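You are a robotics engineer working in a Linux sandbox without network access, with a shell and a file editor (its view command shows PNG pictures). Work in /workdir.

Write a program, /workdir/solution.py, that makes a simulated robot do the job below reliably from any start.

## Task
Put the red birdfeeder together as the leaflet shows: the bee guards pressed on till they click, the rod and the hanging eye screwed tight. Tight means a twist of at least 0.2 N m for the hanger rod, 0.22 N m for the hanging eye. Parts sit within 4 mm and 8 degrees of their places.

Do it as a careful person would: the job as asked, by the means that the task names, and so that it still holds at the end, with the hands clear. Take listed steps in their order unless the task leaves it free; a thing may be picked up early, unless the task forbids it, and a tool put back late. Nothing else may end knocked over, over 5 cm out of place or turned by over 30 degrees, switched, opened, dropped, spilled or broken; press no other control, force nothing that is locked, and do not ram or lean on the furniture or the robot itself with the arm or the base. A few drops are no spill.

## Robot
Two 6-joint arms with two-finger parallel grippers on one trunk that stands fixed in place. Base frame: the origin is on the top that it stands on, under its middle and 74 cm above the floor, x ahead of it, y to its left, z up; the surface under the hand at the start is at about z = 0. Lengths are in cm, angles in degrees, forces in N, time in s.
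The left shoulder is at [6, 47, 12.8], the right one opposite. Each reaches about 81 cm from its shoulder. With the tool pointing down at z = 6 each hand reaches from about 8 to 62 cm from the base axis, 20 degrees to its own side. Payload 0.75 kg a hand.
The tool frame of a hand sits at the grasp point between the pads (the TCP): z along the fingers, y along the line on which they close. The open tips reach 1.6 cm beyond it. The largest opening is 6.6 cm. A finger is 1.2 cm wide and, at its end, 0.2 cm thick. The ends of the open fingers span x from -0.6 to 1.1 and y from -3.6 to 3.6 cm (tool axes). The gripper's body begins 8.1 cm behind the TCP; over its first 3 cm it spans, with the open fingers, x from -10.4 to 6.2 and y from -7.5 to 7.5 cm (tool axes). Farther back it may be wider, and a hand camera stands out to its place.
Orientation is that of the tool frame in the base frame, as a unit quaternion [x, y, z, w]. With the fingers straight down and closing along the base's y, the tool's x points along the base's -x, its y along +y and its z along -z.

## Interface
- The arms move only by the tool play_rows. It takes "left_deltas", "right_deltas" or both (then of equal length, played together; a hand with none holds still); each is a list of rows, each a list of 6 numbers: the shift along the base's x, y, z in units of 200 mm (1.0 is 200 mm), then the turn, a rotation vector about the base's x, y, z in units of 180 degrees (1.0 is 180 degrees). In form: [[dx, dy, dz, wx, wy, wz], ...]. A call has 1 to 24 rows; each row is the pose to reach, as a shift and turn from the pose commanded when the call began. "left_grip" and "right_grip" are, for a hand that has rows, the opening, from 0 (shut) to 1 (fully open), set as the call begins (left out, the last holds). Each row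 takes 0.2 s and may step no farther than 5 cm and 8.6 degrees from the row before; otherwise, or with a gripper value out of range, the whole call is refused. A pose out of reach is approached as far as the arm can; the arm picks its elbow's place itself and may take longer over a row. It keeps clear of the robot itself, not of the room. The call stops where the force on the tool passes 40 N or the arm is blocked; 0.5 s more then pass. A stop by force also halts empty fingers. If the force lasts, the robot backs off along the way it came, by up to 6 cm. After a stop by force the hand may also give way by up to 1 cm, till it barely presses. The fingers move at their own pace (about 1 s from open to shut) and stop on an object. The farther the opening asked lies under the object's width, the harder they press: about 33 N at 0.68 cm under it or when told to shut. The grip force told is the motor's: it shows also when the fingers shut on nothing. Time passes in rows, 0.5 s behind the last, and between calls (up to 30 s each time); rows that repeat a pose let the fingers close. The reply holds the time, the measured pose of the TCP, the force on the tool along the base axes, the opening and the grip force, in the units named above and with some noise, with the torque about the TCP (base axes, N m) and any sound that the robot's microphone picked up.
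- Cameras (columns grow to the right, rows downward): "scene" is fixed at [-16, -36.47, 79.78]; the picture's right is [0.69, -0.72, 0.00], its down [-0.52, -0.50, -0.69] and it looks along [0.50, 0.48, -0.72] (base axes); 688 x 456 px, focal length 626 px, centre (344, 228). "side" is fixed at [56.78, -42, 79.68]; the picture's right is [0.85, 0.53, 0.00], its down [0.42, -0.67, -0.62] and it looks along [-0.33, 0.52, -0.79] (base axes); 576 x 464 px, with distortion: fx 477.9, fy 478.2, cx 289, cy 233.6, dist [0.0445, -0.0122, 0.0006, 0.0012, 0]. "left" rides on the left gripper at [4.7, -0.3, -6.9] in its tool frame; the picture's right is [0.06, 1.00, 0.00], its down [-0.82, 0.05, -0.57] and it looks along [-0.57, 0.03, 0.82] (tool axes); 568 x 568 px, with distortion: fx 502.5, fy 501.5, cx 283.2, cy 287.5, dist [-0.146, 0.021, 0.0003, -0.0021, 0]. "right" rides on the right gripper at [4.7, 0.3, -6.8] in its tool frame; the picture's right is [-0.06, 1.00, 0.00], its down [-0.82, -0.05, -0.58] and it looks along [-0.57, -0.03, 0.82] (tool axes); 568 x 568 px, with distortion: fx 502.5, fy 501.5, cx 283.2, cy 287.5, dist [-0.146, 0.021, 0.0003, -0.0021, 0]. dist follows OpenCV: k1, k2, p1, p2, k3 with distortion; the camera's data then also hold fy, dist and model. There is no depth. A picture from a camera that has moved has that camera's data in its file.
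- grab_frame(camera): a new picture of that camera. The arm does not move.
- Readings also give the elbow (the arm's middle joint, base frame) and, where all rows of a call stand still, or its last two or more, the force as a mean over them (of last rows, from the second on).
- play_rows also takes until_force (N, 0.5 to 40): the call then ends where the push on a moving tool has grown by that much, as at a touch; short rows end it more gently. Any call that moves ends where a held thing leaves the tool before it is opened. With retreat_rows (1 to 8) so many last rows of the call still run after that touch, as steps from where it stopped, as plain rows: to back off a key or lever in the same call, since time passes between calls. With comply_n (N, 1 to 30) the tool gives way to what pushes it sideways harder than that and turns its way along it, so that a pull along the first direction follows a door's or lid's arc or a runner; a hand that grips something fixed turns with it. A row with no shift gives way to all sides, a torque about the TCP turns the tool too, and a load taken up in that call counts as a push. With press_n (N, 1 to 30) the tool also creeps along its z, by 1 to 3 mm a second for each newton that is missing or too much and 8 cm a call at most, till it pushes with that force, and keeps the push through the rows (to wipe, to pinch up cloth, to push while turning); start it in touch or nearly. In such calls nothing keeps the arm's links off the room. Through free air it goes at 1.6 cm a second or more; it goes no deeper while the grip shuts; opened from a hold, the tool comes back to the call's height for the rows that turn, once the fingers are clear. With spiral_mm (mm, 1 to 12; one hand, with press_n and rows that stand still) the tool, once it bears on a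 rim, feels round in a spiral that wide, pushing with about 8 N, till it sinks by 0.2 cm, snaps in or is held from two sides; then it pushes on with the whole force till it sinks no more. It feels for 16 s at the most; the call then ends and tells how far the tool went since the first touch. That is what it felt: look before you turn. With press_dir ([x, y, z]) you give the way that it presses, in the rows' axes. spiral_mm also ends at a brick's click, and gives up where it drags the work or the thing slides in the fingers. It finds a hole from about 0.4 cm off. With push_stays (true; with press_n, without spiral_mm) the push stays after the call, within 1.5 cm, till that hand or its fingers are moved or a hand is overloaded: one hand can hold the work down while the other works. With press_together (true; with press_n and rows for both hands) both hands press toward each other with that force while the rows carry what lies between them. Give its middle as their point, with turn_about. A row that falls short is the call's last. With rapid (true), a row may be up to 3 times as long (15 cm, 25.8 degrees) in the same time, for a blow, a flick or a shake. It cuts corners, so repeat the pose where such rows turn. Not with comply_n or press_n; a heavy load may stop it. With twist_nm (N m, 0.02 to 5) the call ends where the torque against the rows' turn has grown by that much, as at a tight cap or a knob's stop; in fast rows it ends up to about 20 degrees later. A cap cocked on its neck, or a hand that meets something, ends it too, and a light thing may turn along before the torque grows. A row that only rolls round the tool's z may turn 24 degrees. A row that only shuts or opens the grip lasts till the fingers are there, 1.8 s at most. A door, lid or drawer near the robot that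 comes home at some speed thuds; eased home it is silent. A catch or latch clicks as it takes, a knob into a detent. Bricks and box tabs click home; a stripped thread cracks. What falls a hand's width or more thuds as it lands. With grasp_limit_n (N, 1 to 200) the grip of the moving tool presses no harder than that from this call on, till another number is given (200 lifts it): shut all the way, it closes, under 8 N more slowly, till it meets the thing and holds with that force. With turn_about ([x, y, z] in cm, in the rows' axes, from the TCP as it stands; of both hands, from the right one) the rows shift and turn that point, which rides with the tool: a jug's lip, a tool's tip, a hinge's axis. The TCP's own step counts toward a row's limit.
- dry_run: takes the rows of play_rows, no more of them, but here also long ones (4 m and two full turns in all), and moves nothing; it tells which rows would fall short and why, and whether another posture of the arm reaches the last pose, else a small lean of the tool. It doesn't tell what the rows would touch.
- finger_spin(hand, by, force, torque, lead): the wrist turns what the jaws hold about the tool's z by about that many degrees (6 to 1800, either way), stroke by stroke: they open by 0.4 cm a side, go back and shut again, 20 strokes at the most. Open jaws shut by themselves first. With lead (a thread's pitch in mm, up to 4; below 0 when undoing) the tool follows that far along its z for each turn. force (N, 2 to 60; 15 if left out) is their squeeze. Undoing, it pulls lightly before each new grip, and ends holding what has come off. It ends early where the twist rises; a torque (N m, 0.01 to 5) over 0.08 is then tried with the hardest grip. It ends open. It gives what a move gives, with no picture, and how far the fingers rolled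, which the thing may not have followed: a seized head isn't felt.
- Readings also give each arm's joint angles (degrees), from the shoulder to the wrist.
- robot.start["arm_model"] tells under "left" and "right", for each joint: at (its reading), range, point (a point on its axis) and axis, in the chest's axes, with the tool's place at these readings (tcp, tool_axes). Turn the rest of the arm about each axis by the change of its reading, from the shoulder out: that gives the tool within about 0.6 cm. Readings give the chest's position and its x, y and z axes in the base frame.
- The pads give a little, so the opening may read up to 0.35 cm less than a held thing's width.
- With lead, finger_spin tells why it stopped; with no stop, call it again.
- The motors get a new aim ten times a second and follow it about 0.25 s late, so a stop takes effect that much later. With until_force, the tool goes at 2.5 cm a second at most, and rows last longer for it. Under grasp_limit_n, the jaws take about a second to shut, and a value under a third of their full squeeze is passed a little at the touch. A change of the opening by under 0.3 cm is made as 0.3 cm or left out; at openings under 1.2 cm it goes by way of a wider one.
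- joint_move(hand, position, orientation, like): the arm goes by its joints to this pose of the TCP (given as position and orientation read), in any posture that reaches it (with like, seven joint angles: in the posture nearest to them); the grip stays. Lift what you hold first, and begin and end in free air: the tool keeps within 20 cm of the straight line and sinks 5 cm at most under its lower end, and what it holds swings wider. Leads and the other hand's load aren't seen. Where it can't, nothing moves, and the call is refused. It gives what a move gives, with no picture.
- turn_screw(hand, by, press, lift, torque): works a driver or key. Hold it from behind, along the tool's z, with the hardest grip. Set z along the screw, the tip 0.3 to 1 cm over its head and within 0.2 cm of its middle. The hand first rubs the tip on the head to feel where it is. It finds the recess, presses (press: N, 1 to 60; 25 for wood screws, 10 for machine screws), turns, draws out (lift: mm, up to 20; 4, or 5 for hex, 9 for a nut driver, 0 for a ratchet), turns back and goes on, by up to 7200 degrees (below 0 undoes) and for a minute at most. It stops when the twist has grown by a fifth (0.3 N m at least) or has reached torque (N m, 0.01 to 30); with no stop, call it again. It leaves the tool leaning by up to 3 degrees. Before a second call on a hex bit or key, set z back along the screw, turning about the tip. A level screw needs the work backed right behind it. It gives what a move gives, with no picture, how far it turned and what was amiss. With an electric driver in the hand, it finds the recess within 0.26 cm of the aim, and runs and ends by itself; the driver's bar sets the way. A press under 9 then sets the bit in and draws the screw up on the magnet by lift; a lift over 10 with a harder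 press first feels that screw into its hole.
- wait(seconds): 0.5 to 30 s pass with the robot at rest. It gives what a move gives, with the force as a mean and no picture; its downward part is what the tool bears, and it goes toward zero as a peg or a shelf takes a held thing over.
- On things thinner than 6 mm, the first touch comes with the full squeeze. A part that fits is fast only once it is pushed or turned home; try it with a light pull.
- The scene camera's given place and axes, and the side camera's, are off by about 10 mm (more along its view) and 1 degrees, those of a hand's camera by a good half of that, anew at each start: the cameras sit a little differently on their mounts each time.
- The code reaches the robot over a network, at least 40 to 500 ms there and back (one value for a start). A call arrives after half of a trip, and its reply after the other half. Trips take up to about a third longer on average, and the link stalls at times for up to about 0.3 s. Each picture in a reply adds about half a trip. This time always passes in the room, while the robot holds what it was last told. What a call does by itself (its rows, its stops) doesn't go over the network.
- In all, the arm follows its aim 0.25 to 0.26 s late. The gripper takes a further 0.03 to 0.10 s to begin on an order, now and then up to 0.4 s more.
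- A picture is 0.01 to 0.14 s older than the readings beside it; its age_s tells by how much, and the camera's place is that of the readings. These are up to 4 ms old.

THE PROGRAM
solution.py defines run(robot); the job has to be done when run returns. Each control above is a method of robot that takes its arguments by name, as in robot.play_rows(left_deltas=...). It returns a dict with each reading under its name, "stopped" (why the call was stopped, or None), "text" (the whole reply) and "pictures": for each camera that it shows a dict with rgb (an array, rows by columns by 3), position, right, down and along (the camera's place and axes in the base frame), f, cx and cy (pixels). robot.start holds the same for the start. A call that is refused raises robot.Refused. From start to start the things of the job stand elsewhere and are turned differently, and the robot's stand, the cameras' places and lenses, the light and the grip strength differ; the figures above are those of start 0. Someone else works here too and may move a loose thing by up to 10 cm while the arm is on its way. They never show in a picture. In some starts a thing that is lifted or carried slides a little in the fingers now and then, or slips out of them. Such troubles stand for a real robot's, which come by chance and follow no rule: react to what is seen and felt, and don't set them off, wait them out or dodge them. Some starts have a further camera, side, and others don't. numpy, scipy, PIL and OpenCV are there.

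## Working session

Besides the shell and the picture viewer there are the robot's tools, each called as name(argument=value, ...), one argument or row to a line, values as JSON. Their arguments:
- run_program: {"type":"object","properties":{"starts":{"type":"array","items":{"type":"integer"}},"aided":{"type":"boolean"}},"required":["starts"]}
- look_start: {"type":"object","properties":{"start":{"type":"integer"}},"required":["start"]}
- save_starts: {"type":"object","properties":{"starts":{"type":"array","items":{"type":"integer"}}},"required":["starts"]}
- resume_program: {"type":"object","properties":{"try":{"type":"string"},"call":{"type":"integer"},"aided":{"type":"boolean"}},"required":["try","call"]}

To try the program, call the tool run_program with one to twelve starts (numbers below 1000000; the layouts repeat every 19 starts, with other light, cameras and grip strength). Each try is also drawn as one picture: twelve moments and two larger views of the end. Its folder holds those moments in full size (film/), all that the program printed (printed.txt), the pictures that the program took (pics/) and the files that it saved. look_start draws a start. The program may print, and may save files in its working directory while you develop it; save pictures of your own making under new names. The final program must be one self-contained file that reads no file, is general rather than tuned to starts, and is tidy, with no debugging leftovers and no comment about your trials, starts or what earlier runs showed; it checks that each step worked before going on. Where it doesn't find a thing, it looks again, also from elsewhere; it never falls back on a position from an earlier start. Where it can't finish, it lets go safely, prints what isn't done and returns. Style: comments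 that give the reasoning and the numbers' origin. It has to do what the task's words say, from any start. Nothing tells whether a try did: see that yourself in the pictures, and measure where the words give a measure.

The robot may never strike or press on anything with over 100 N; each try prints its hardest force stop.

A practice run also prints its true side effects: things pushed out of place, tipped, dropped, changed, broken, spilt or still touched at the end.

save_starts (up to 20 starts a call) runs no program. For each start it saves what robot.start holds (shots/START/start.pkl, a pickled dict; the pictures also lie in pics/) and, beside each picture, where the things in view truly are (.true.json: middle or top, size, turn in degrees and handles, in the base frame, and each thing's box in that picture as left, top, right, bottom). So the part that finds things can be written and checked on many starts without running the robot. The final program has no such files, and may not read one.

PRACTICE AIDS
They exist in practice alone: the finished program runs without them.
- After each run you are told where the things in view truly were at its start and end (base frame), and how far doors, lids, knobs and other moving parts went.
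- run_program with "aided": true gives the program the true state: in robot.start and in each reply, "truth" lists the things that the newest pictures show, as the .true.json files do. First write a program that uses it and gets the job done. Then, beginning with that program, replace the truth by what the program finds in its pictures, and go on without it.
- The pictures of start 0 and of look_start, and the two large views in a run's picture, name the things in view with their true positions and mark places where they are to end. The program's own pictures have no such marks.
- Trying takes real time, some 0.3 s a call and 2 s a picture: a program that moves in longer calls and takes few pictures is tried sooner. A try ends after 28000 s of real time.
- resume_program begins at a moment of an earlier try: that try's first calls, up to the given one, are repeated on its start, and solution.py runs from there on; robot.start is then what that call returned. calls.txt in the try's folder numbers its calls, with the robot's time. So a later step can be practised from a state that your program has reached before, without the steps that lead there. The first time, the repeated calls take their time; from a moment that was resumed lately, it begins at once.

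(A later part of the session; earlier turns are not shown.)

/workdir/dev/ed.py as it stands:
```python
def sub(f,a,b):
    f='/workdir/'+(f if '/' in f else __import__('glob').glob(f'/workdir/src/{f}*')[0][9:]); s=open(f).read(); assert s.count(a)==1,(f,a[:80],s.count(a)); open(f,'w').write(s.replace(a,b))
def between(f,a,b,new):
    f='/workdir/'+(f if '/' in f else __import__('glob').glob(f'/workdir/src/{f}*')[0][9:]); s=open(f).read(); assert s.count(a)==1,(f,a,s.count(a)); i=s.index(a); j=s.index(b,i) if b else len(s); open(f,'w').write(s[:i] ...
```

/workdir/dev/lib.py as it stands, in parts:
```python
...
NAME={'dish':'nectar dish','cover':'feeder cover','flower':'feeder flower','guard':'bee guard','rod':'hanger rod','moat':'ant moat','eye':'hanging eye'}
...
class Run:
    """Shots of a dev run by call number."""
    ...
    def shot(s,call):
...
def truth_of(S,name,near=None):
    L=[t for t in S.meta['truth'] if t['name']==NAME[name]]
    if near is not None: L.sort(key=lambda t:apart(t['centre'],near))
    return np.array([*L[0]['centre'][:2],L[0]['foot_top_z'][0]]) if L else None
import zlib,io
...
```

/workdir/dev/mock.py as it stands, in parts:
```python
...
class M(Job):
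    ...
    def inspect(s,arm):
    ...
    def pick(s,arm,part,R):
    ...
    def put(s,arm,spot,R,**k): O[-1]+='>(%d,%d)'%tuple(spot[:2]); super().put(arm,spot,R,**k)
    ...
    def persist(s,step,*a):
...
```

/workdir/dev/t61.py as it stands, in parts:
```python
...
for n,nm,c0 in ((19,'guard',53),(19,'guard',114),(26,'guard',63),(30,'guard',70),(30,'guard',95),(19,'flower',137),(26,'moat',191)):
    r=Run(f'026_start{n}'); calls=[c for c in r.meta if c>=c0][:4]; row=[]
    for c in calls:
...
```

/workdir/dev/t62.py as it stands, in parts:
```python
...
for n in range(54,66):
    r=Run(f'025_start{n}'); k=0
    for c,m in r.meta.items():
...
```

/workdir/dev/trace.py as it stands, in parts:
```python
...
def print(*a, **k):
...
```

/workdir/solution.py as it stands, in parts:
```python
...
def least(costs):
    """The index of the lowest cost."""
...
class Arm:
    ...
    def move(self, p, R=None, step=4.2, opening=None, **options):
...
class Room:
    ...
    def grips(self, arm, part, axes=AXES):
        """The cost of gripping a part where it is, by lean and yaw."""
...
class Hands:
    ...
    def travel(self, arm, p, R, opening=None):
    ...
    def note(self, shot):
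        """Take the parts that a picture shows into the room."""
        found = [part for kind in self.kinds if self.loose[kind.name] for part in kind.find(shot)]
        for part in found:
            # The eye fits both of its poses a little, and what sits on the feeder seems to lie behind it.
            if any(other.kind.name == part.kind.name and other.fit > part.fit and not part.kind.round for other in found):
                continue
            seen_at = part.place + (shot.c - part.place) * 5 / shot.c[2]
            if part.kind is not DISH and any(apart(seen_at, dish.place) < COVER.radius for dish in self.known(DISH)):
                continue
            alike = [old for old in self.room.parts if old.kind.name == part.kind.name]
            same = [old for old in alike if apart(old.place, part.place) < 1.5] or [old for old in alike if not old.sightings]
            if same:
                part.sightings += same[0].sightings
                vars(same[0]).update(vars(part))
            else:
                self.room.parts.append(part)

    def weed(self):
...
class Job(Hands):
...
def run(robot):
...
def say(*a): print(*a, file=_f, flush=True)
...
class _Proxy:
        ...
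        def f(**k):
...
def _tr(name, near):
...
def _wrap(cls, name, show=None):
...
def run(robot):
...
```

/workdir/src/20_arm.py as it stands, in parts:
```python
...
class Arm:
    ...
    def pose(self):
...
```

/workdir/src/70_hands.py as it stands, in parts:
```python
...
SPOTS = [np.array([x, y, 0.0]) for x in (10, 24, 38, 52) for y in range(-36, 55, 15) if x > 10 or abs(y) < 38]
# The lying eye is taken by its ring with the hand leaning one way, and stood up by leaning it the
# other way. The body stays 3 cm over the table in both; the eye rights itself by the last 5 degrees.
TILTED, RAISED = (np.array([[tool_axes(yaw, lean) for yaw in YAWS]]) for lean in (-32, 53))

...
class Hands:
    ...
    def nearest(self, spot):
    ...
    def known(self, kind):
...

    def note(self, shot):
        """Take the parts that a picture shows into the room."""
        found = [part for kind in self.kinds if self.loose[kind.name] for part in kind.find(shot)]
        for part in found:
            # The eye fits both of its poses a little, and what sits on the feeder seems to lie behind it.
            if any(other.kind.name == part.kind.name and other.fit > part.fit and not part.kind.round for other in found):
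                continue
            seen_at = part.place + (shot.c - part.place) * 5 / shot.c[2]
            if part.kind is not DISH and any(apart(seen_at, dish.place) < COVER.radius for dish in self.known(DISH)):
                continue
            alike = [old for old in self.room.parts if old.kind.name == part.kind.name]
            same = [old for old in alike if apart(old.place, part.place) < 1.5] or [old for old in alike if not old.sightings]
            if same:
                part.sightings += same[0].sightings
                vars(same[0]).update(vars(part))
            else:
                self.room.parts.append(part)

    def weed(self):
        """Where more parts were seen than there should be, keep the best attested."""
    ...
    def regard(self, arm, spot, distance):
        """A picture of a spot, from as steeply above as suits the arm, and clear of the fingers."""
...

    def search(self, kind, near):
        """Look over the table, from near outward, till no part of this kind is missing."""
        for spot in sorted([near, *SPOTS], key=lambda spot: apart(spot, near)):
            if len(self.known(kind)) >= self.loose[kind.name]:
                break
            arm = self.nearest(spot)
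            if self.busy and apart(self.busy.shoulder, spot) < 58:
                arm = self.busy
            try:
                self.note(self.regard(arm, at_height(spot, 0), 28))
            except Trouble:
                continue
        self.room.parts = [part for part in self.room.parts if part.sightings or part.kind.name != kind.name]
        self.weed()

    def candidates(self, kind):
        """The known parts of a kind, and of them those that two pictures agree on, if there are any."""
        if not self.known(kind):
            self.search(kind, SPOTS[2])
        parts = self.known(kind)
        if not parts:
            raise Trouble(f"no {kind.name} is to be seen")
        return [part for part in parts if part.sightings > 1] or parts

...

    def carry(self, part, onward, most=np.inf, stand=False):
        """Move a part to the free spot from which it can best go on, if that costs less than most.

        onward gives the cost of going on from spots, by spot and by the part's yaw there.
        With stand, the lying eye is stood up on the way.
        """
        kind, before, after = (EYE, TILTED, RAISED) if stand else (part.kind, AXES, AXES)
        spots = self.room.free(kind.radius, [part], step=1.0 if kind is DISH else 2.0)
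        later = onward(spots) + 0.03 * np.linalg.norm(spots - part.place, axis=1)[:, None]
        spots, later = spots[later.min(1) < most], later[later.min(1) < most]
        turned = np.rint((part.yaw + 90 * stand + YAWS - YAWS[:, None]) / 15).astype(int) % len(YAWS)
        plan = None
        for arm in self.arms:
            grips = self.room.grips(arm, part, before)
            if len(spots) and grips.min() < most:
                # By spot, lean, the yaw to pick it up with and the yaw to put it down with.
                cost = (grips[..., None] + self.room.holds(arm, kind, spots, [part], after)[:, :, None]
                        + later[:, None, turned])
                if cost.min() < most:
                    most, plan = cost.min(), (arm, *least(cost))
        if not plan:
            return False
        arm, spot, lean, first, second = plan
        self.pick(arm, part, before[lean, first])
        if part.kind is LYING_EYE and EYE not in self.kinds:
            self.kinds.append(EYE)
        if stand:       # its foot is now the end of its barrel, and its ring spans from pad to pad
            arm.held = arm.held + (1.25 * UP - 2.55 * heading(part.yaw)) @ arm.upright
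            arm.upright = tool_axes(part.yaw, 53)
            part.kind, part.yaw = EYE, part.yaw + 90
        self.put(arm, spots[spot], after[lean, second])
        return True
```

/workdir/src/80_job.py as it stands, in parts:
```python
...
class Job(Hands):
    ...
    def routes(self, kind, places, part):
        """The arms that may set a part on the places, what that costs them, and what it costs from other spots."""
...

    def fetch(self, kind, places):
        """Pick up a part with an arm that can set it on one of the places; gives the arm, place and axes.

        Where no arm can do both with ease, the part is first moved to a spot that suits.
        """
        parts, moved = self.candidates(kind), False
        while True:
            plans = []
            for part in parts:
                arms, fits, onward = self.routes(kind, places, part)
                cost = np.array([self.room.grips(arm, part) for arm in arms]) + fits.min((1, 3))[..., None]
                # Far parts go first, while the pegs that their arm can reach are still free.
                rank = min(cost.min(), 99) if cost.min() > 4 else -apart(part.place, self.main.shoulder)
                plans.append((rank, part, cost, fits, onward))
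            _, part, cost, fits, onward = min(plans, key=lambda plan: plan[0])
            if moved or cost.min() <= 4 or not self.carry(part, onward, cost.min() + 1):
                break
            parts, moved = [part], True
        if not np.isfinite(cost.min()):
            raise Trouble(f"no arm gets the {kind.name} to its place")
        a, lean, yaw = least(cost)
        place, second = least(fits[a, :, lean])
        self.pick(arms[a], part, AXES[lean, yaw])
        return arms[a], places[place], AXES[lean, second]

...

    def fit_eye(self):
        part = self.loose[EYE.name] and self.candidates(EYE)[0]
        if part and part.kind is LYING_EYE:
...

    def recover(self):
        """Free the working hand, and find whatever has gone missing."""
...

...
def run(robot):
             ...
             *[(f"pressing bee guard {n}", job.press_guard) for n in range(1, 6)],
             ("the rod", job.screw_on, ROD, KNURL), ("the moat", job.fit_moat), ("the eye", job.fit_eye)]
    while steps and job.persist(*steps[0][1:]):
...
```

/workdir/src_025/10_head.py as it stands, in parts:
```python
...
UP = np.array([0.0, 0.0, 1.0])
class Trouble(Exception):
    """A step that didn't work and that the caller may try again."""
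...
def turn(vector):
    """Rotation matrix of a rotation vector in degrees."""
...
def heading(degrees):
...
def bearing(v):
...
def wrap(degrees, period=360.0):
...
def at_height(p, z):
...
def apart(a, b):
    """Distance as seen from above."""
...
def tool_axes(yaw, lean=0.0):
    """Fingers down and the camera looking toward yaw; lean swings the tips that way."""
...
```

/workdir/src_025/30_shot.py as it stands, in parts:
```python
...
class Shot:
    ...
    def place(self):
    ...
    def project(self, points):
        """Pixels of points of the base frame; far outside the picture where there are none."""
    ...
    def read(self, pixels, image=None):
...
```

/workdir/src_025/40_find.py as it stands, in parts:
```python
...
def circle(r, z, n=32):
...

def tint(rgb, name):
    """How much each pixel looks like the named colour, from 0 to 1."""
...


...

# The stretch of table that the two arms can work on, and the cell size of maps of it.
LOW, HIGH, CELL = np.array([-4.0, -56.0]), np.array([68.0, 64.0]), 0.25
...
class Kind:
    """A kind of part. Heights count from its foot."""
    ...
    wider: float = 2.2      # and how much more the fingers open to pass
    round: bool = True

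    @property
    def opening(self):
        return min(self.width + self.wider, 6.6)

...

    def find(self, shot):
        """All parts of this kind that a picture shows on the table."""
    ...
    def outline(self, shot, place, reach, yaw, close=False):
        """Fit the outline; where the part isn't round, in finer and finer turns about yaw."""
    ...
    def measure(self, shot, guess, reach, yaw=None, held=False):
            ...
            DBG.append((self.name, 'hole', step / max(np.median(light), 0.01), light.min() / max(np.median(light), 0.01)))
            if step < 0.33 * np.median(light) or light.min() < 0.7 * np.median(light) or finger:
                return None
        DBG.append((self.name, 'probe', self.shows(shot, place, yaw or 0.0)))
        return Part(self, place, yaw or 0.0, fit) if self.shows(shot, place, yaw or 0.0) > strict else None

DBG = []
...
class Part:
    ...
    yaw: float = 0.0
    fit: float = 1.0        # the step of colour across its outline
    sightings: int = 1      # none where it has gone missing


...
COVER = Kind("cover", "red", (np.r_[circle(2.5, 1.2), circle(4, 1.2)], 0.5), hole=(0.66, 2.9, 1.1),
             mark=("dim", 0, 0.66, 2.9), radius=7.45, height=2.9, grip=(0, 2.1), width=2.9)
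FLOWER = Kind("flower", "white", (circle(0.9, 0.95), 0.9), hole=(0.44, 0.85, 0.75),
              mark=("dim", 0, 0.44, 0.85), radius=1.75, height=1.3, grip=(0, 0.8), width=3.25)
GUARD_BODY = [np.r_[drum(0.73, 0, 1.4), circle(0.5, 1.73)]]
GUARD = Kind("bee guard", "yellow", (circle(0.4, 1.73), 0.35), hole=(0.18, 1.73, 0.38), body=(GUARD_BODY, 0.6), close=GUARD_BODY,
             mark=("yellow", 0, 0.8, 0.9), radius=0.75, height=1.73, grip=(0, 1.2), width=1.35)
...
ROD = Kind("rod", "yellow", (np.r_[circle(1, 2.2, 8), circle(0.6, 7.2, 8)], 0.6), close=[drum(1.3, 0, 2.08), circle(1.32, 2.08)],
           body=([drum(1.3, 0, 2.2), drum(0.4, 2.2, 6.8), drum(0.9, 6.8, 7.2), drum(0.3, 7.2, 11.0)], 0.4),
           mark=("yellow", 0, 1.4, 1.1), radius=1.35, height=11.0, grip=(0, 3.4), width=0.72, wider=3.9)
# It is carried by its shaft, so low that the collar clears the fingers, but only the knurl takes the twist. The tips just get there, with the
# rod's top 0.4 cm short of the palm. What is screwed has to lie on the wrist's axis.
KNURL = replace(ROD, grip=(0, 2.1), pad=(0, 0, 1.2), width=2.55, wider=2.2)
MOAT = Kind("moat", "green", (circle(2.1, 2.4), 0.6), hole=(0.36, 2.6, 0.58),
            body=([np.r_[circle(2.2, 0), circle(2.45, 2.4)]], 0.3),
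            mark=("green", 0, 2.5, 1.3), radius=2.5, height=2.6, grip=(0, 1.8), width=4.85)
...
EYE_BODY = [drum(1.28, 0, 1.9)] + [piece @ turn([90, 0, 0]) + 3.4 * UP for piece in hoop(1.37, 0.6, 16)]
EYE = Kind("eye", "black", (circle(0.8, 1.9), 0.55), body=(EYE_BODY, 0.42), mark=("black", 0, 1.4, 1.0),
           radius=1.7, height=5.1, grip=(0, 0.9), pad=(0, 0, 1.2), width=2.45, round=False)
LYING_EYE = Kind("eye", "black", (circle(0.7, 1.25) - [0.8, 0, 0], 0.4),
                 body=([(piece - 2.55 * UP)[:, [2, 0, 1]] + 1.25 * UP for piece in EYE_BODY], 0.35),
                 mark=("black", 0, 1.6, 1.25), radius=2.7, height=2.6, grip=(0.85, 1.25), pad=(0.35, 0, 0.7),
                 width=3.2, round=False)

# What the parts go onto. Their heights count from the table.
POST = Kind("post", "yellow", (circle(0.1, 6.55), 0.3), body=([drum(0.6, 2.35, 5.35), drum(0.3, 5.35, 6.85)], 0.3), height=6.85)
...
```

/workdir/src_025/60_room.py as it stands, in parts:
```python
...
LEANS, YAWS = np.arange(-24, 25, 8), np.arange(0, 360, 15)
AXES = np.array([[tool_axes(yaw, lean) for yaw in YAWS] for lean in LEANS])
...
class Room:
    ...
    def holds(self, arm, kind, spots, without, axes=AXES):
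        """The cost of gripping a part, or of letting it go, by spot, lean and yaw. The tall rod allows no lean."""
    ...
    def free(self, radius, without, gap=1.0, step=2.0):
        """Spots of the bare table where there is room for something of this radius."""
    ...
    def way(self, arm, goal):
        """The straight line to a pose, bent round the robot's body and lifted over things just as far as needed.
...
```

```bash
cd /workdir/dev && python3 - <<'E'
from ed import *
sub('40','''def tint(rgb, name):''','''def laid(shape, middle, z, dip=0):
    """A shape laid on its side: its top points along x and dips, and its axis' point at middle lies z high."""
    return [(piece - middle * UP)[:, [2, 0, 1]] @ turn([0, dip, 0]).T + z * UP for piece in shape]


def tint(rgb, name):''')
sub('40','''    round: bool = True

''','''    round: bool = True
    rights: tuple = None    # if it has fallen: what a quarter turn makes of it, and how far back and up the new foot is

''')
sub('40','''            if step < 0.33 * np.median(light) or light.min() < 0.7 * np.median(light) or finger:
                return None
''','''            if step < 0.33 * np.median(light) or light.min() < 0.7 * np.median(light) or finger:
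                return None
            fit += step
''')
sub('40','''    fit: float = 1.0        # the step of colour across its outline
''','''    fit: float = 1.0        # the steps of colour across its outline and its hole's edge
''')
between('40','# It is carried by its shaft','KNURL =','''# It is carried by its shaft, so low that the collar clears the fingers, but only the knurl takes the
# twist. The tips just get there, with the rod's top 0.4 cm short of the palm. What is screwed has to
# lie on the wrist's axis.
''')
between('40','LYING_EYE = Kind(','# What the parts go onto','''LYING_EYE = Kind("eye", "black", (circle(0.7, 1.25) - [0.8, 0, 0], 0.4), body=(laid(EYE_BODY, 2.55, 1.25), 0.35),
                 mark=("black", 0, 1.6, 1.25), radius=2.7, height=2.6, grip=(0.85, 1.25), pad=(0.35, 0, 0.7),
                 width=3.2, round=False, rights=(EYE, 2.55, 1.25))

# How else a part may lie once it has slipped from the fingers.
ASIDE = dict(hole=None, close=None, round=False)
LYING_GUARD = replace(GUARD, probe=(circle(0.5, 1.2), 0.6), body=(laid(GUARD_BODY, 0.86, 0.73), 0.6), radius=1.1,
                      grip=(0.25, 0.65), rights=(GUARD, 0.86, 0.73), **ASIDE)
UPTURNED_GUARD = replace(GUARD, probe=(circle(0.58, 1.73), 0.6), body=(laid(GUARD_BODY, 0.86, 0.86, 90), 0.6),
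                         hole=(0.43, 1.73, 0.6), close=None, grip=(0, 1.0), rights=(LYING_GUARD, 0.73, 0.86))
LYING_ROD = replace(ROD, probe=(circle(0.7, 2.2), 0.3), body=(laid(ROD.body[0], 1.1, 1.4, 4.5), 0.4), radius=3.0, height=2.8,
                    grip=(2.3, 1.1), wider=2.2, rights=(ROD, 1.1, 1.5), **ASIDE)
LYING_MOAT = replace(MOAT, probe=(circle(0.9, 4.2), 0.6), body=(laid(MOAT.body[0], 1.2, 2.3, -6), 0.3), mark=("green", 0, 1.8, 2.3),
                     height=4.8, grip=(0.3, 2.2), width=4.7, rights=(MOAT, 1.2, 2.2), **ASIDE)
UPTURNED_MOAT = replace(MOAT, body=(laid(MOAT.body[0], 1.3, 1.3, 90), 0.3), probe=(circle(1.8, 2.6), 0.6),
                        grip=(0, 1.4), width=4.7, rights=(LYING_MOAT, 2.35, 1.3))
# Stood on its edge, a flower falls onto its heavier foot.
UPTURNED_FLOWER = replace(FLOWER, hole=(0.44, 1.3, 0.75), grip=(0, 0.6), rights=(FLOWER, 1.7, 0.4))
OTHER_POSES = [EYE, LYING_GUARD, UPTURNED_GUARD, LYING_ROD, LYING_MOAT, UPTURNED_MOAT, UPTURNED_FLOWER]

''')
sub('70','''            # The eye fits both of its poses a little, and what sits on the feeder seems to lie behind it.
            if any(other.kind.name == part.kind.name and other.fit > part.fit and not part.kind.round for other in found):
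                continue
''','''            # A part fits several of its poses a little, and what sits on the feeder seems to lie behind it.
            if any(other.kind.name == part.kind.name and other.fit > part.fit
                   and apart(other.place, part.place) < 2 * part.kind.radius for other in found):
                continue
''')
between('70','    def search(self, kind, near):','    def candidates','''    def search(self, kind, near):
        """Look over the table, from near outward, till no part of this kind is missing."""
        def look_at(spot, distance):
            arm = self.busy if self.busy and apart(self.busy.shoulder, spot) < 58 else self.nearest(spot)
            try:
                self.note(self.regard(arm, spot, distance))
            except Trouble:
                pass

        before = self.known(kind)
        for spot in sorted([near, *SPOTS], key=lambda spot: apart(spot, near)):
            if len(self.known(kind)) >= self.loose[kind.name]:
                break
            self.kinds += [pose for pose in OTHER_POSES if pose.name == kind.name and pose not in self.kinds]
            look_at(at_height(spot, 0), 28)
            for part in [part for part in self.known(kind) if part not in before]:
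                look_at(part.place + UP, 15 + part.kind.height)       # only a close look tells how it lies
                before.append(part)
        self.room.parts = [part for part in self.room.parts if part.sightings or part.kind.name != kind.name]
        self.weed()

''')
between('70','    def carry(self, part, onward','        spots = self.room.free(kind.radius, [part], step','''    def carry(self, part, onward, most=np.inf, stand=False):
        """Move a part to the free spot from which it can best go on, if that costs less than most.

        onward gives the cost of going on from spots, by spot and by the part's yaw there.
        With stand, a fallen part is given a quarter turn on the way.
        """
        kind, before, after = (part.kind.rights[0], TILTED, RAISED) if stand else (part.kind, AXES, AXES)
''')
sub('70','''        turned = np.rint((part.yaw + 90 * stand + YAWS - YAWS[:, None]) / 15).astype(int) % len(YAWS)
''','''        # A quarter turn leaves a part lying along the hand's yaw, or the eye's ring spanning from pad to pad.
        across = 90 * (kind is EYE)
        turned = np.rint((YAWS + np.where(stand, across, part.yaw - YAWS[:, None])) / 15).astype(int) % len(YAWS)
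''')
between('70','        if part.kind is LYING_EYE and EYE not in self.kinds:','        self.put(arm, spots[spot], after','''        if stand:
            (_, back, up), yaw = part.kind.rights, bearing(-arm.upright[:, 0])
            arm.held = arm.held + (up * UP - back * heading(yaw)) @ arm.upright
            arm.upright = tool_axes(yaw, 53)
            part.kind, part.yaw = kind, yaw + across
''')
sub('70','''        self.put(arm, spots[spot], after[lean, second])
        return True
''','''        self.put(arm, spots[spot], after[lean, second])
        return True

    def stand_up(self, part, onward):
        """Turn a fallen part upright, and leave it where it can best go on."""
        def tilted(kind):
            return lambda spots: np.min([self.room.holds(arm, kind, spots, [part], TILTED)[:, 0] for arm in self.arms], 0)

        while part.kind.rights:
            then = tilted(part.kind.rights[0]) if part.kind.rights[0].rights else onward
            if not self.carry(part, then, 9, stand=True):
                self.carry(part, tilted(part.kind))     # to where the tilted hand has room for it
                if not self.carry(part, then, stand=True):
                    raise Trouble(f"there is no room to stand the {part.kind.name} up")
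''')
sub('70','''# The lying eye is taken by its ring with the hand leaning one way, and stood up by leaning it the
# other way. The body stays 3 cm over the table in both; the eye rights itself by the last 5 degrees.
''','''# A lying part is taken with the hand leaning one way, and stood up by leaning it the other way.
# The body stays 2 cm over the table in both; the part rights itself by the last 5 degrees.
''')
sub('80','''        parts, moved = self.candidates(kind), False
        while True:
''','''        parts, moved = self.candidates(kind), False
        if all(part.kind.rights for part in parts):
            self.stand_up(parts[0], self.routes(kind, places, parts[0])[2])
        parts = [part for part in parts if not part.kind.rights]
        while True:
''')
between('80','    def fit_eye(self):','    def recover(self):','')
sub('80','("the eye", job.fit_eye)','("the eye", job.screw_on, EYE, EYE)')
E
grep -n "fit_eye\|LYING_EYE" *.py | cut -c1-140; sed -n 1,200p mock.py | head -70
```

```text
mock.py:5:K={'nectar dish':DISH,'feeder cover':COVER,'feeder flower':FLOWER,'bee guard':GUARD,'hanger rod':ROD,'ant moat':MOAT,'hanging eye'
replay.py:14:Job.fit_on_peg = Job.press_guard = Job.screw_on = Job.fit_moat = Job.fit_eye = _go
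t10.py:8:        for K in (LYING_EYE,EYE):
t11.py:7:        colour, inner, outer, z = LYING_EYE.mark
t40.py:7:    p,st,yaw=LYING_EYE.outline(S,LYING_EYE.body[0],pl,1.2,75)
t40.py:9:    ims.append(draw(S,LYING_EYE.body[0],p,yaw)); ims.append(np.dstack([(S.tint('black')*255).astype(np.uint8)]*3))
t44.py:5:    for K in (LYING_EYE,EYE):
# kinematic dry run of the planner on the true layouts
from lib import *
from lay import layout
import lib, time, traceback
K={'nectar dish':DISH,'feeder cover':COVER,'feeder flower':FLOWER,'bee guard':GUARD,'hanger rod':ROD,'ant moat':MOAT,'hanging eye':LYING_EYE}
class Refused(Exception): pass
def play(self,commands,opening=None,**k):
    if opening is not None: self.width=opening if opening>0 else J.want
    q0=self.command
    for q in commands:
        n=int(np.abs(q-q0).max()/4)+1
        for s in range(1,n+1): check(self,q0+(q-q0)*s/n)
        q0=q
    self.command=np.array(commands[-1]); self.q=self.command.copy(); self.read_p,self.read_R=self.chain(self.q)[:2]
    ST['rows']+=len(commands)+3
    return dict(stopped=None,text='heard: snap')
def check(arm,q):
    p,R=arm.chain(q)[:2]; sh=hand(arm.width); P=p+sh[:,:3]@R.T; r=sh[:,3]
    for t in CL:
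        c=np.array(t['centre'])
        if 'leaflet' in t['name']:
            n=heading(t['yaw']+90); u=(P-c)@n+9.65; v=abs((P-c)@np.cross(UP,n))-21
            g=np.maximum.reduce([P[:,2]/1.73-u-r,v-r,P[:,2]-26.5]).min()
        else: g=np.maximum(np.hypot(*(P-c)[:,:2].T)-min(t['size'][:2])/2-r,P[:,2]-t['size'][2]).min()
        if g<ST['gap'][0]: ST["gap"]=(round(float(g),1),t['name'],ST['step'])
    g=(np.hypot(*P[:,:2].T)-3-r).min()
    if g<ST['mast'][0]: ST["mast"]=(round(float(g),1),ST['step'])
    ST['q5']=min(ST['q5'],abs(q[4]))
Arm.play=play; Arm.reckon=lambda s:None; Arm.look=lambda s:None; Arm.bear=lambda s,f:None; Arm.push=lambda s,f:(setattr(s,'clicks',s.clicks+1),dict(stopped=None))[1]; Kind.shows=lambda *a:2
lib.SLACK[:]=0; CH=Room.chart; Room.chart=lambda s,x:None
Kind.measure=lambda s,shot,g,reach,yaw=None,held=False:Part(s,np.array(g,float),yaw or 0.)
def lean_of(R): return int(round(-np.degrees(np.arcsin(R[2,0]))))
class M(Job):
    def survey(s):
        for a in s.arms: s.rest(a)
        for t in T:
            if t['name'] in K and all(apart(p.place,t['centre'])>1 for p in s.room.parts): s.room.parts.append(Part(K[t['name']],at_height(t['centre'],0),t['yaw']-90,1,2))
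        s.state=np.zeros(5,int)
        if N<12: CH(s.room,[x for x in load(N+19)[1] if x.tag=='s'])
        else:
            g=np.mgrid[LOW[0]:HIGH[0]:CELL,LOW[1]:HIGH[1]:CELL,:1].transpose(1,2,3,0)[:,:,0]; s.room.bare[:]=1
            for t in CL:
                d=g-t['centre']
                if 'leaflet' in t['name']: n=heading(t['yaw']+90); s.room.bare[(d@n>-9.65)&(abs(d@np.cross(UP,n))<21)]=0
                else: s.room.bare[np.hypot(d[...,0],d[...,1])<min(t['size'][:2])/2]=0
            CH(s.room,[])
        for k in s.kinds: assert len(s.known(k))==s.loose[k.name],k.name
    def inspect(s,arm):
        s.regard(arm,s.dish.place+5*UP,22); s.pegs=s.dish.place+circle(5,0,5)@turn([0,0,17*N]).T,s.state.copy()
    def pick(s,arm,part,R):
        s.want=part.kind.width; ST['step']=part.kind.name; O.append('%s%s%s'%(arm.side[0].upper(),part.kind.name[:2],'%+d'%lean_of(R) if lean_of(R) else '')); ST['n']+=1; super().pick(arm,part,R)
    def put(s,arm,spot,R,**k): O[-1]+='>(%d,%d)'%tuple(spot[:2]); super().put(arm,spot,R,**k)
    def insert(s,arm,t,R):
        if arm.load.kind in(FLOWER,GUARD): s.state[np.linalg.norm(s.dish.place+circle(5,0,5)@turn([0,0,17*N]).T-t,axis=1).argmin()]+=1
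        return super().insert(arm,t,R)
    def screw(s,arm,kind):
        arm.load=None; s.want=kind.width; arm.grip(kind.opening); s.regrip(arm,kind,SEATS[kind].home); arm.spin(arm.spin_left()); arm.spin(-330); arm.spin(165); arm.grip(kind.opening); arm.move(arm.pose()[0] + hover(kind, arm.pose()[1]))
    def persist(s,step,*a):
        try: step(*a); return True
        except Trouble as e: O.append('TROUBLE '+str(e)); traceback.print_exc(limit=-3) if len(sys.argv)==2 else 0; return False
def mk(robot):
    global J; J=M(robot); return J
lib.Job=mk
for N in [int(a) for a in sys.argv[1:]] or range(19):
    T=layout(N); CL=[t for t in T if t['name'] not in K]; O=[]; ST=dict(gap=(99,),mast=(99,),step='',rows=0,n=0,q5=99)
    if not any('leaflet' in t['name'] for t in CL): ST['noleaf']=1
    t0=time.time(); lib.print=lambda *a:None
    try: lib.run(types.SimpleNamespace(start=pickle.load(open(f'/workdir/shots/{N}/start.pkl','rb')),Refused=Refused))
    except AssertionError as e: O.append('missing %s'%e)
    print(N,ST['n'],ST['gap'],ST['mast'],'q5 %d'%ST['q5'],ST['rows'],'%.0fs'%(time.time()-t0),*O,flush=True)
```

```bash
cd /workdir/dev && python3 - <<'E'
from ed import *
between('70','    def stand_up(self, part, onward):',None,'''    def turn_up(self, part, onward):
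        """Give a fallen part a quarter turn toward upright, and leave it where it can best go on."""
        def tilted(kind):
            return lambda spots: np.min([self.room.holds(arm, kind, spots, [part], TILTED)[:, 0] for arm in self.arms], 0)

        if part.kind.rights[0].rights:
            onward = tilted(part.kind.rights[0])
        if not self.carry(part, onward, 9, stand=True):
            self.carry(part, tilted(part.kind))     # to where the tilted hand has room for it
            if not self.carry(part, onward, stand=True):
                raise Trouble(f"there is no room to stand the {part.kind.name} up")
        if part.kind is not EYE:        # the others may roll or tip as they are let go
            part.sightings = 0
            self.search(part.kind, part.place)
''')
sub('70','''            self.kinds += [pose for pose in OTHER_POSES if pose.name == kind.name and pose not in self.kinds]
''','''            self.expect(kind)
''')
sub('70','''    def note(self, shot):''','''    def expect(self, kind):
        """From now on, reckon with all the ways in which a part of this kind can lie."""
        self.kinds = self.kinds + [pose for pose in OTHER_POSES if pose.name == kind.name and pose not in self.kinds]

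    def note(self, shot):''')
sub('70','''            part.kind, part.yaw = kind, yaw + across
''','''            part.kind, part.yaw = kind, yaw + across
            self.expect(kind)
''')
sub('80','''        parts, moved = self.candidates(kind), False
        if all(part.kind.rights for part in parts):
            self.stand_up(parts[0], self.routes(kind, places, parts[0])[2])
        parts = [part for part in parts if not part.kind.rights]
''','''        parts, moved = self.upright(kind, places), False
''')
sub('80','''    def fetch(self, kind, places):''','''    def upright(self, kind, places):
        """The known parts of a kind, once those that lie otherwise have been stood up."""
        for _ in range(4):
            parts = self.candidates(kind)
            fallen = [part for part in parts if part.kind.rights]
            if not fallen:
                return parts
            self.turn_up(fallen[0], self.routes(kind, places, fallen[0])[2])
        raise Trouble(f"the {kind.name} doesn't stay upright")

    def fetch(self, kind, places):''')
sub('40','''            fit += step
''','''            fit += step
        if self is UPTURNED_FLOWER and not held:
            DBG.append((self.name, 'cup', cupped(shot, place)))
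            if np.linalg.norm(place - shot.c) > 19 or cupped(shot, place) > 0.012:
                return None
            fit += 1
''')
sub('40','''# The stretch of table''','''def cupped(shot, place):
    """How much a thin bright rim stands out round a flower: from close by, 0.02 or more unless it is upturned."""
    rings = np.array([circle(r, 1.3, 48) for r in np.arange(1.1, 2.01, 0.04)])
    light = 1 - shot.read(shot.project(place + rings), shot.tint("dim"))
    return (light[3:-3] - np.maximum(light[:-6], light[6:])).max(0).mean() / light.mean()


# The stretch of table''')
E
cat > t64.py <<'E'
from lib import *
import time
ALL=[FLOWER,UPTURNED_FLOWER,GUARD,LYING_GUARD,UPTURNED_GUARD,MOAT,UPTURNED_MOAT,LYING_MOAT,ROD,LYING_ROD]
N={v:k for k,v in globals().items() if isinstance(v,Kind)}
for n,nm,c0 in ((19,'guard',53),(19,'guard',114),(26,'guard',63),(30,'guard',70),(30,'guard',95),(19,'flower',137),(26,'moat',191)):
    r=Run(f'026_start{n}'); calls=[c for c in r.meta if c>=c0][:4]
    for c in calls:
        S=r.shot(c); T=[t for t in S.meta['truth'] if t['name']==NAME[nm] and t['tilt']>20]
        T.sort(key=lambda t:np.linalg.norm(S.project(np.array(t['centre']))-284))
        if not T: continue
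        P=at_height(T[0]['centre'],0); t0=time.time(); out=[]
        for K in ALL:
            if K.name.endswith(nm):
                for p in K.find(S):
                    if apart(p.place,P)<2:
                        o='%s %s fit %.2f'%(N[K],(p.place-P)[:2],p.fit)
                        if not K.round: o+=' yaw %.0f rev %.2f'%(wrap(p.yaw-T[0]['yaw']),K.outline(S,p.place,0.4,p.yaw+180)[1])
                        out.append(o)
        print(n,c,'d%.0f'%np.linalg.norm(S.c-P),'t%d'%T[0]['tilt'],' | '.join(out),'%.1fs'%(time.time()-t0))
E
OMP_NUM_THREADS=1 python3 t64.py
```

```text
19 53 d28 t90 LYING_GUARD [0.09 0.13] fit 0.89 yaw 91 rev 0.84 0.8s
19 56 d16 t90 LYING_GUARD [0.05 0.05] fit 0.94 yaw 91 rev 0.87 1.0s
19 58 d15 t90 LYING_GUARD [0.08 0.07] fit 0.95 yaw 91 rev 0.87 0.7s
19 60 d16 t90 LYING_GUARD [0.05 0.1 ] fit 0.93 yaw 91 rev 0.84 0.6s
19 114 d27 t90 LYING_GUARD [0.19 0.19] fit 0.88 yaw -90 rev 0.80 0.3s
19 117 d16 t90 LYING_GUARD [0.08 0.17] fit 0.92 yaw -90 rev 0.82 0.3s
19 119 d16 t90 LYING_GUARD [0.11 0.14] fit 0.94 yaw -90 rev 0.84 0.5s
19 121 d16 t90 LYING_GUARD [0.11 0.19] fit 0.91 yaw -90 rev 0.81 0.9s
26 63 d29 t90 LYING_GUARD [0.28 0.13] fit 0.89 yaw -88 rev 0.84 0.6s
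26 66 d16 t90 LYING_GUARD [0.32 0.11] fit 0.94 yaw -88 rev 0.85 0.6s
26 68 d16 t90 LYING_GUARD [0.28 0.19] fit 0.95 yaw -88 rev 0.85 0.5s
26 70 d17 t90 LYING_GUARD [0.23 0.14] fit 0.93 yaw -88 rev 0.85 0.3s
30 70 d30 t90 LYING_GUARD [-0.2  -0.23] fit 0.83 yaw -92 rev 0.78 0.8s
30 73 d16 t90 LYING_GUARD [-0.24 -0.19] fit 0.92 yaw -89 rev 0.85 0.4s
30 75 d17 t90 LYING_GUARD [-0.27 -0.15] fit 0.92 yaw -92 rev 0.84 0.3s
30 77 d16 t90 LYING_GUARD [-0.34 -0.21] fit 0.93 yaw -89 rev 0.83 0.6s
30 95 d28 t180 UPTURNED_GUARD [-0.23 -0.21] fit 1.91 0.5s
30 98 d16 t180 UPTURNED_GUARD [-0.23 -0.24] fit 1.85 0.6s
30 100 d17 t180 UPTURNED_GUARD [-0.23 -0.19] fit 1.80 0.7s
30 102 d16 t180 UPTURNED_GUARD [-0.26 -0.26] fit 1.86 0.5s
19 137 d29 t180 FLOWER [0.17 0.06] fit 1.81 0.5s
19 140 d16 t180 FLOWER [0.15 0.07] fit 1.86 | UPTURNED_FLOWER [0.12 0.05] fit 2.88 0.4s
19 142 d16 t180 FLOWER [0.14 0.14] fit 2.05 | UPTURNED_FLOWER [0.16 0.12] fit 3.08 0.4s
19 144 d16 t180 FLOWER [0.12 0.1 ] fit 2.09 | UPTURNED_FLOWER [0.14 0.12] fit 3.12 0.5s
26 191 d28 t180 MOAT [-0.23  0.29] fit 1.14 | UPTURNED_MOAT [-0.23  0.29] fit 1.35 | LYING_MOAT [-0.56  0.3 ] fit 0.51 yaw -47 rev 0.37 0.7s
26 194 d18 t164  1.0s
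26 197 d17 t164 MOAT [-0.5   0.12] fit 0.71 | UPTURNED_MOAT [-0.5   0.12] fit 0.89 | LYING_MOAT [-1.11  0.24] fit 0.49 yaw 95 rev 0.40 0.6s
26 200 d28 t164  0.1s
```

```bash
cd /workdir/dev && cat > t65.py <<'E'
from lib import *
import collections
ALL=[FLOWER,GUARD,MOAT,ROD,LYING_EYE]+OTHER_POSES
N={v:k for k,v in globals().items() if isinstance(v,Kind)}
C=collections.Counter(); M=collections.defaultdict(list)
TN={'flower':'feeder flower','bee guard':'bee guard','rod':'hanger rod','moat':'ant moat','eye':'hanging eye'}
for n in map(int,sys.argv[1:]):
    r=Run(f'025_start{n}')
    calls=list(r.meta)[1:16:3]+[c for c,m in r.meta.items() if m['tag'].startswith('pick') and m['width']>6][::2]+[c for c,m in r.meta.items() if m['tag'].startswith('regard')][1::4]
    for c in calls:
        S=r.shot(c); found=[p for K in ALL for p in K.find(S)]
        dish=[t for m in r.meta.values() if abs(m['call']-c)<40 for t in m['truth'] if t['name']=='nectar dish']
        for p in found:
            riv=[o for o in found if o is not p and o.kind.name==p.kind.name and apart(o.place,p.place)<2*p.kind.radius]
            if any(o.fit>p.fit for o in riv): continue
            seen_at=p.place+(S.c-p.place)*5/S.c[2]
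            if any(apart(seen_at,t['centre'])<COVER.radius for t in dish): continue
            T=[t for t in S.meta['truth'] if t['name']==TN[p.kind.name] and apart(t['centre'],p.place)<1.5 and t['foot_top_z'][0]<0.5]
            d='near' if np.linalg.norm(S.c-p.place)<21 else 'far'
            key=(N[p.kind],d,('t%d'%(round(T[0]['tilt']/90)*90) if T else 'FALSE')); C[key]+=1
            if riv: M[key].append(p.fit-max(o.fit for o in riv))
            if not T and p.kind in OTHER_POSES: print(n,c,N[p.kind],p.place[:2],'%.2f'%p.fit,d)
for k in sorted(C): print(k,C[k],np.array(sorted(M[k])[:3]))
E
(OMP_NUM_THREADS=1 python3 t65.py 54 56 58 > /tmp/o1 &  OMP_NUM_THREADS=1 python3 t65.py 61 63 65 > /tmp/o2; wait); cat /tmp/o1 | cut -c1-100; echo; cat /tmp/o2 | cut -c1-100
```

```text
58 8 LYING_MOAT [24.69 37.26] 0.37 far
('EYE', 'near', 't0') 2 []
('FLOWER', 'far', 'FALSE') 13 []
('FLOWER', 'far', 't0') 22 [0.63]
('FLOWER', 'near', 't0') 7 []
('GUARD', 'far', 'FALSE') 6 [0.42 0.66 0.71]
('GUARD', 'far', 't0') 19 [0.56 0.65 0.67]
('GUARD', 'near', 't0') 12 [0.73 0.8  0.87]
('LYING_EYE', 'far', 'FALSE') 2 []
('LYING_EYE', 'far', 't90') 4 []
('LYING_EYE', 'near', 't90') 1 []
('LYING_GUARD', 'far', 't0') 2 []
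('LYING_MOAT', 'far', 'FALSE') 1 []
('LYING_ROD', 'far', 't0') 2 [0.01]
('MOAT', 'far', 'FALSE') 2 [0.18 0.2 ]
('MOAT', 'near', 't0') 1 [0.3]
('ROD', 'far', 'FALSE') 1 [0.15]
('ROD', 'far', 't0') 4 [0.24]
('ROD', 'near', 't0') 1 []
('UPTURNED_MOAT', 'far', 't0') 1 [0.46]

61 14 LYING_ROD [48.89 19.78] 0.53 far
63 8 LYING_MOAT [23.21 41.24] 0.33 far
63 8 UPTURNED_MOAT [40.01 20.29] 0.79 far
63 33 LYING_GUARD [ 41.42 -23.31] 0.62 far
65 20 LYING_GUARD [ 32.42 -10.15] 0.90 far
('EYE', 'near', 't0') 2 []
('FLOWER', 'far', 'FALSE') 17 []
('FLOWER', 'far', 't0') 13 []
('FLOWER', 'near', 't0') 10 []
('GUARD', 'far', 'FALSE') 14 [0.47 0.51 0.53]
('GUARD', 'far', 't0') 20 [0.39 0.42 0.44]
('GUARD', 'near', 't0') 11 [0.85 0.95 0.97]
('LYING_EYE', 'far', 'FALSE') 2 []
('LYING_EYE', 'far', 't90') 3 []
('LYING_EYE', 'near', 't90') 3 []
('LYING_GUARD', 'far', 'FALSE') 2 []
('LYING_GUARD', 'far', 't0') 3 []
('LYING_GUARD', 'near', 't0') 1 []
('LYING_MOAT', 'far', 'FALSE') 1 []
('LYING_ROD', 'far', 'FALSE') 1 [0.01]
('MOAT', 'far', 't0') 1 [0.27]
('ROD', 'far', 'FALSE') 1 [0.18]
('ROD', 'far', 't0') 4 [0.02 0.27]
('UPTURNED_MOAT', 'far', 'FALSE') 1 [0.31]
```

```bash
cd /workdir/dev && python3 - <<'E'
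from ed import *
sub('70','''    def note(self, shot):
        """Take the parts that a picture shows into the room."""
''','''    def note(self, shot, about=None):
        """Take the parts that a picture shows into the room; only the one it is about may change its pose."""
''')
sub('70','''            if same:
                part.sightings += same[0].sightings
                vars(same[0]).update(vars(part))
            else:
                self.room.parts.append(part)
''','''            if not same:
                self.room.parts.append(part)
            elif same[0].kind is part.kind or same[0] is about or not same[0].sightings:
                part.sightings += same[0].sightings
                vars(same[0]).update(vars(part))
''')
sub('70','def look_at(spot, distance):','def look_at(spot, distance, about=None):')
sub('70','self.note(self.regard(arm, spot, distance))','self.note(self.regard(arm, spot, distance), about)')
sub('70','look_at(part.place + UP, 15 + part.kind.height)       # only','look_at(part.place + UP, 14 + part.kind.height, part)       # only')
E
cat > x2.py <<'E'

_KN = {v: k for k, v in list(globals().items()) if isinstance(v, Kind)}
_wrap(Job, 'turn_up', lambda s, r: [(_KN.get(p.kind), p.place[:2], round(p.yaw), p.sightings, _tr(p.kind.name, p.place)) for p in s.room.parts if p.kind.name == _S['name']])
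_wrap(Job, 'search', lambda s, r: [(_KN.get(p.kind), p.place[:2], round(p.yaw), p.sightings, _tr(p.kind.name, p.place)) for p in s.room.parts if p.kind.name == _S.get('name')])
_cup0 = cupped
def cupped(shot, place):
    r = _cup0(shot, place)
    if np.linalg.norm(place - shot.c) < 19: say('CUP', shot.call, '%.3f' % r, _tr('flower', place))
    return r
def _exp(robot):
    job = Job(robot); job.persist(job.survey); N = int(abs(job.dish.place[0]) * 100) % 2
    def choose(kind):
        return max(job.known(kind), key=lambda p: min(apart(p.place, o.place) - o.kind.radius for o in job.room.parts if o is not p) - abs(apart(p.place, job.nearest(p.place).shoulder) - 40) / 3)
    def tilted(part, kind): return lambda spots: np.min([job.room.holds(arm, kind, spots, [part], TILTED)[:, 0] for arm in job.arms], 0)
    def lay(kind, lying, back, up, twice):
        part = choose(kind); kind.rights = (lying, back, up)
        try: ok = job.carry(part, tilted(part, lying), stand=True)
        finally: kind.rights = None
        if ok and twice: job.carry(part, tilted(part, kind), stand=True)
        part.sightings = 0
    def toss(kind, z, lean):
        part = choose(kind); arm = job.nearest(part.place); cost = job.room.grips(arm, part); R = AXES[least(cost)]
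        job.pick(arm, part, R); spots = job.room.free(6, []); spot = spots[np.linalg.norm(spots - [38, 15 * np.sign(arm.shoulder[1]), 0], axis=1).argmin()]
        R = tool_axes(bearing(spot - arm.shoulder), lean); job.travel(arm, spot + z * UP, R)
        arm.grip(6.6); arm.load = None; arm.grip(6.6); arm.move(arm.pose()[0] + 5 * UP); part.place = spot; part.sightings = 0; job.room.parts.append(part)
    def mend(kind):
        job.recover(); job.upright(kind, job.dish.place[None] + circle(5, 0, 5) * (kind in (FLOWER, GUARD)))
    plan = [(GUARD, lay, LYING_GUARD, .73, .86, True), (FLOWER, toss, 8, 70), (MOAT, lay, LYING_MOAT, 2.35, 1.3, True), (FLOWER, toss, 8, 70), (ROD, toss, 6, 35), (FLOWER, toss, 8, 70), (GUARD, toss, 6, 40), (FLOWER, toss, 8, 70)]
    for kind, f, *a in plan:
        _S['name'] = kind.name; say('CASE', kind.name, f.__name__, _S['call'])
        try: f(kind, *a)
        except Trouble as t: say('TROUBLE', t)
        say('MADE', _S['call']); say('MENDED', kind.name, job.persist(mend, kind), _S['call'])
_run0 = _exp
E
cd .. && EXTRA="LIMIT=900; TROUBLES=16" ./build.sh dev && cat dev/x2.py >> solution.py && python3 -m py_compile solution.py && cd dev && sed -i 's/ = Job.fit_eye//' replay.py && OMP_NUM_THREADS=1 timeout 500 python3 - <<'E'
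s=open('mock.py').read()
if 'def search' not in s:
    s=s.replace("    def inspect(s,arm):","    def search(s,kind,near): pass\n    def inspect(s,arm):"); open('mock.py','w').write(s)
import subprocess; print(subprocess.run('python3 mock.py 0 5',shell=True,capture_output=True,text=True))
E
```

```text
CompletedProcess(args='python3 mock.py 0 5', returncode=0, stdout="0 19 (1.1, 'birdfeeder leaflet', 'eye') (6.8, 'bee guard') q5 42 2265 47s Lco Lfl+16 Lfl Rfl+16>(32,2) Lfl Rfl>(28,0) Lfl Rfl+8>(32,2) Lfl Lbe+16 Lbe+16 Lbe Lbe Rbe>(28,0) Lbe Lro Lmo Ley-32>(38,6) Ley\n5 16 (-0.2, 'juicing bowl', 'eye') (3.8, 'bee guard') q5 28 1998 19s Lco Rfl+16 Lfl+16 Lfl+8 Lfl Lfl Rbe+16 Lbe+8 Lbe Lbe Rbe>(28,0) Lbe Lro Lmo Rey-32>(26,0) Ley\n", stderr='')
```

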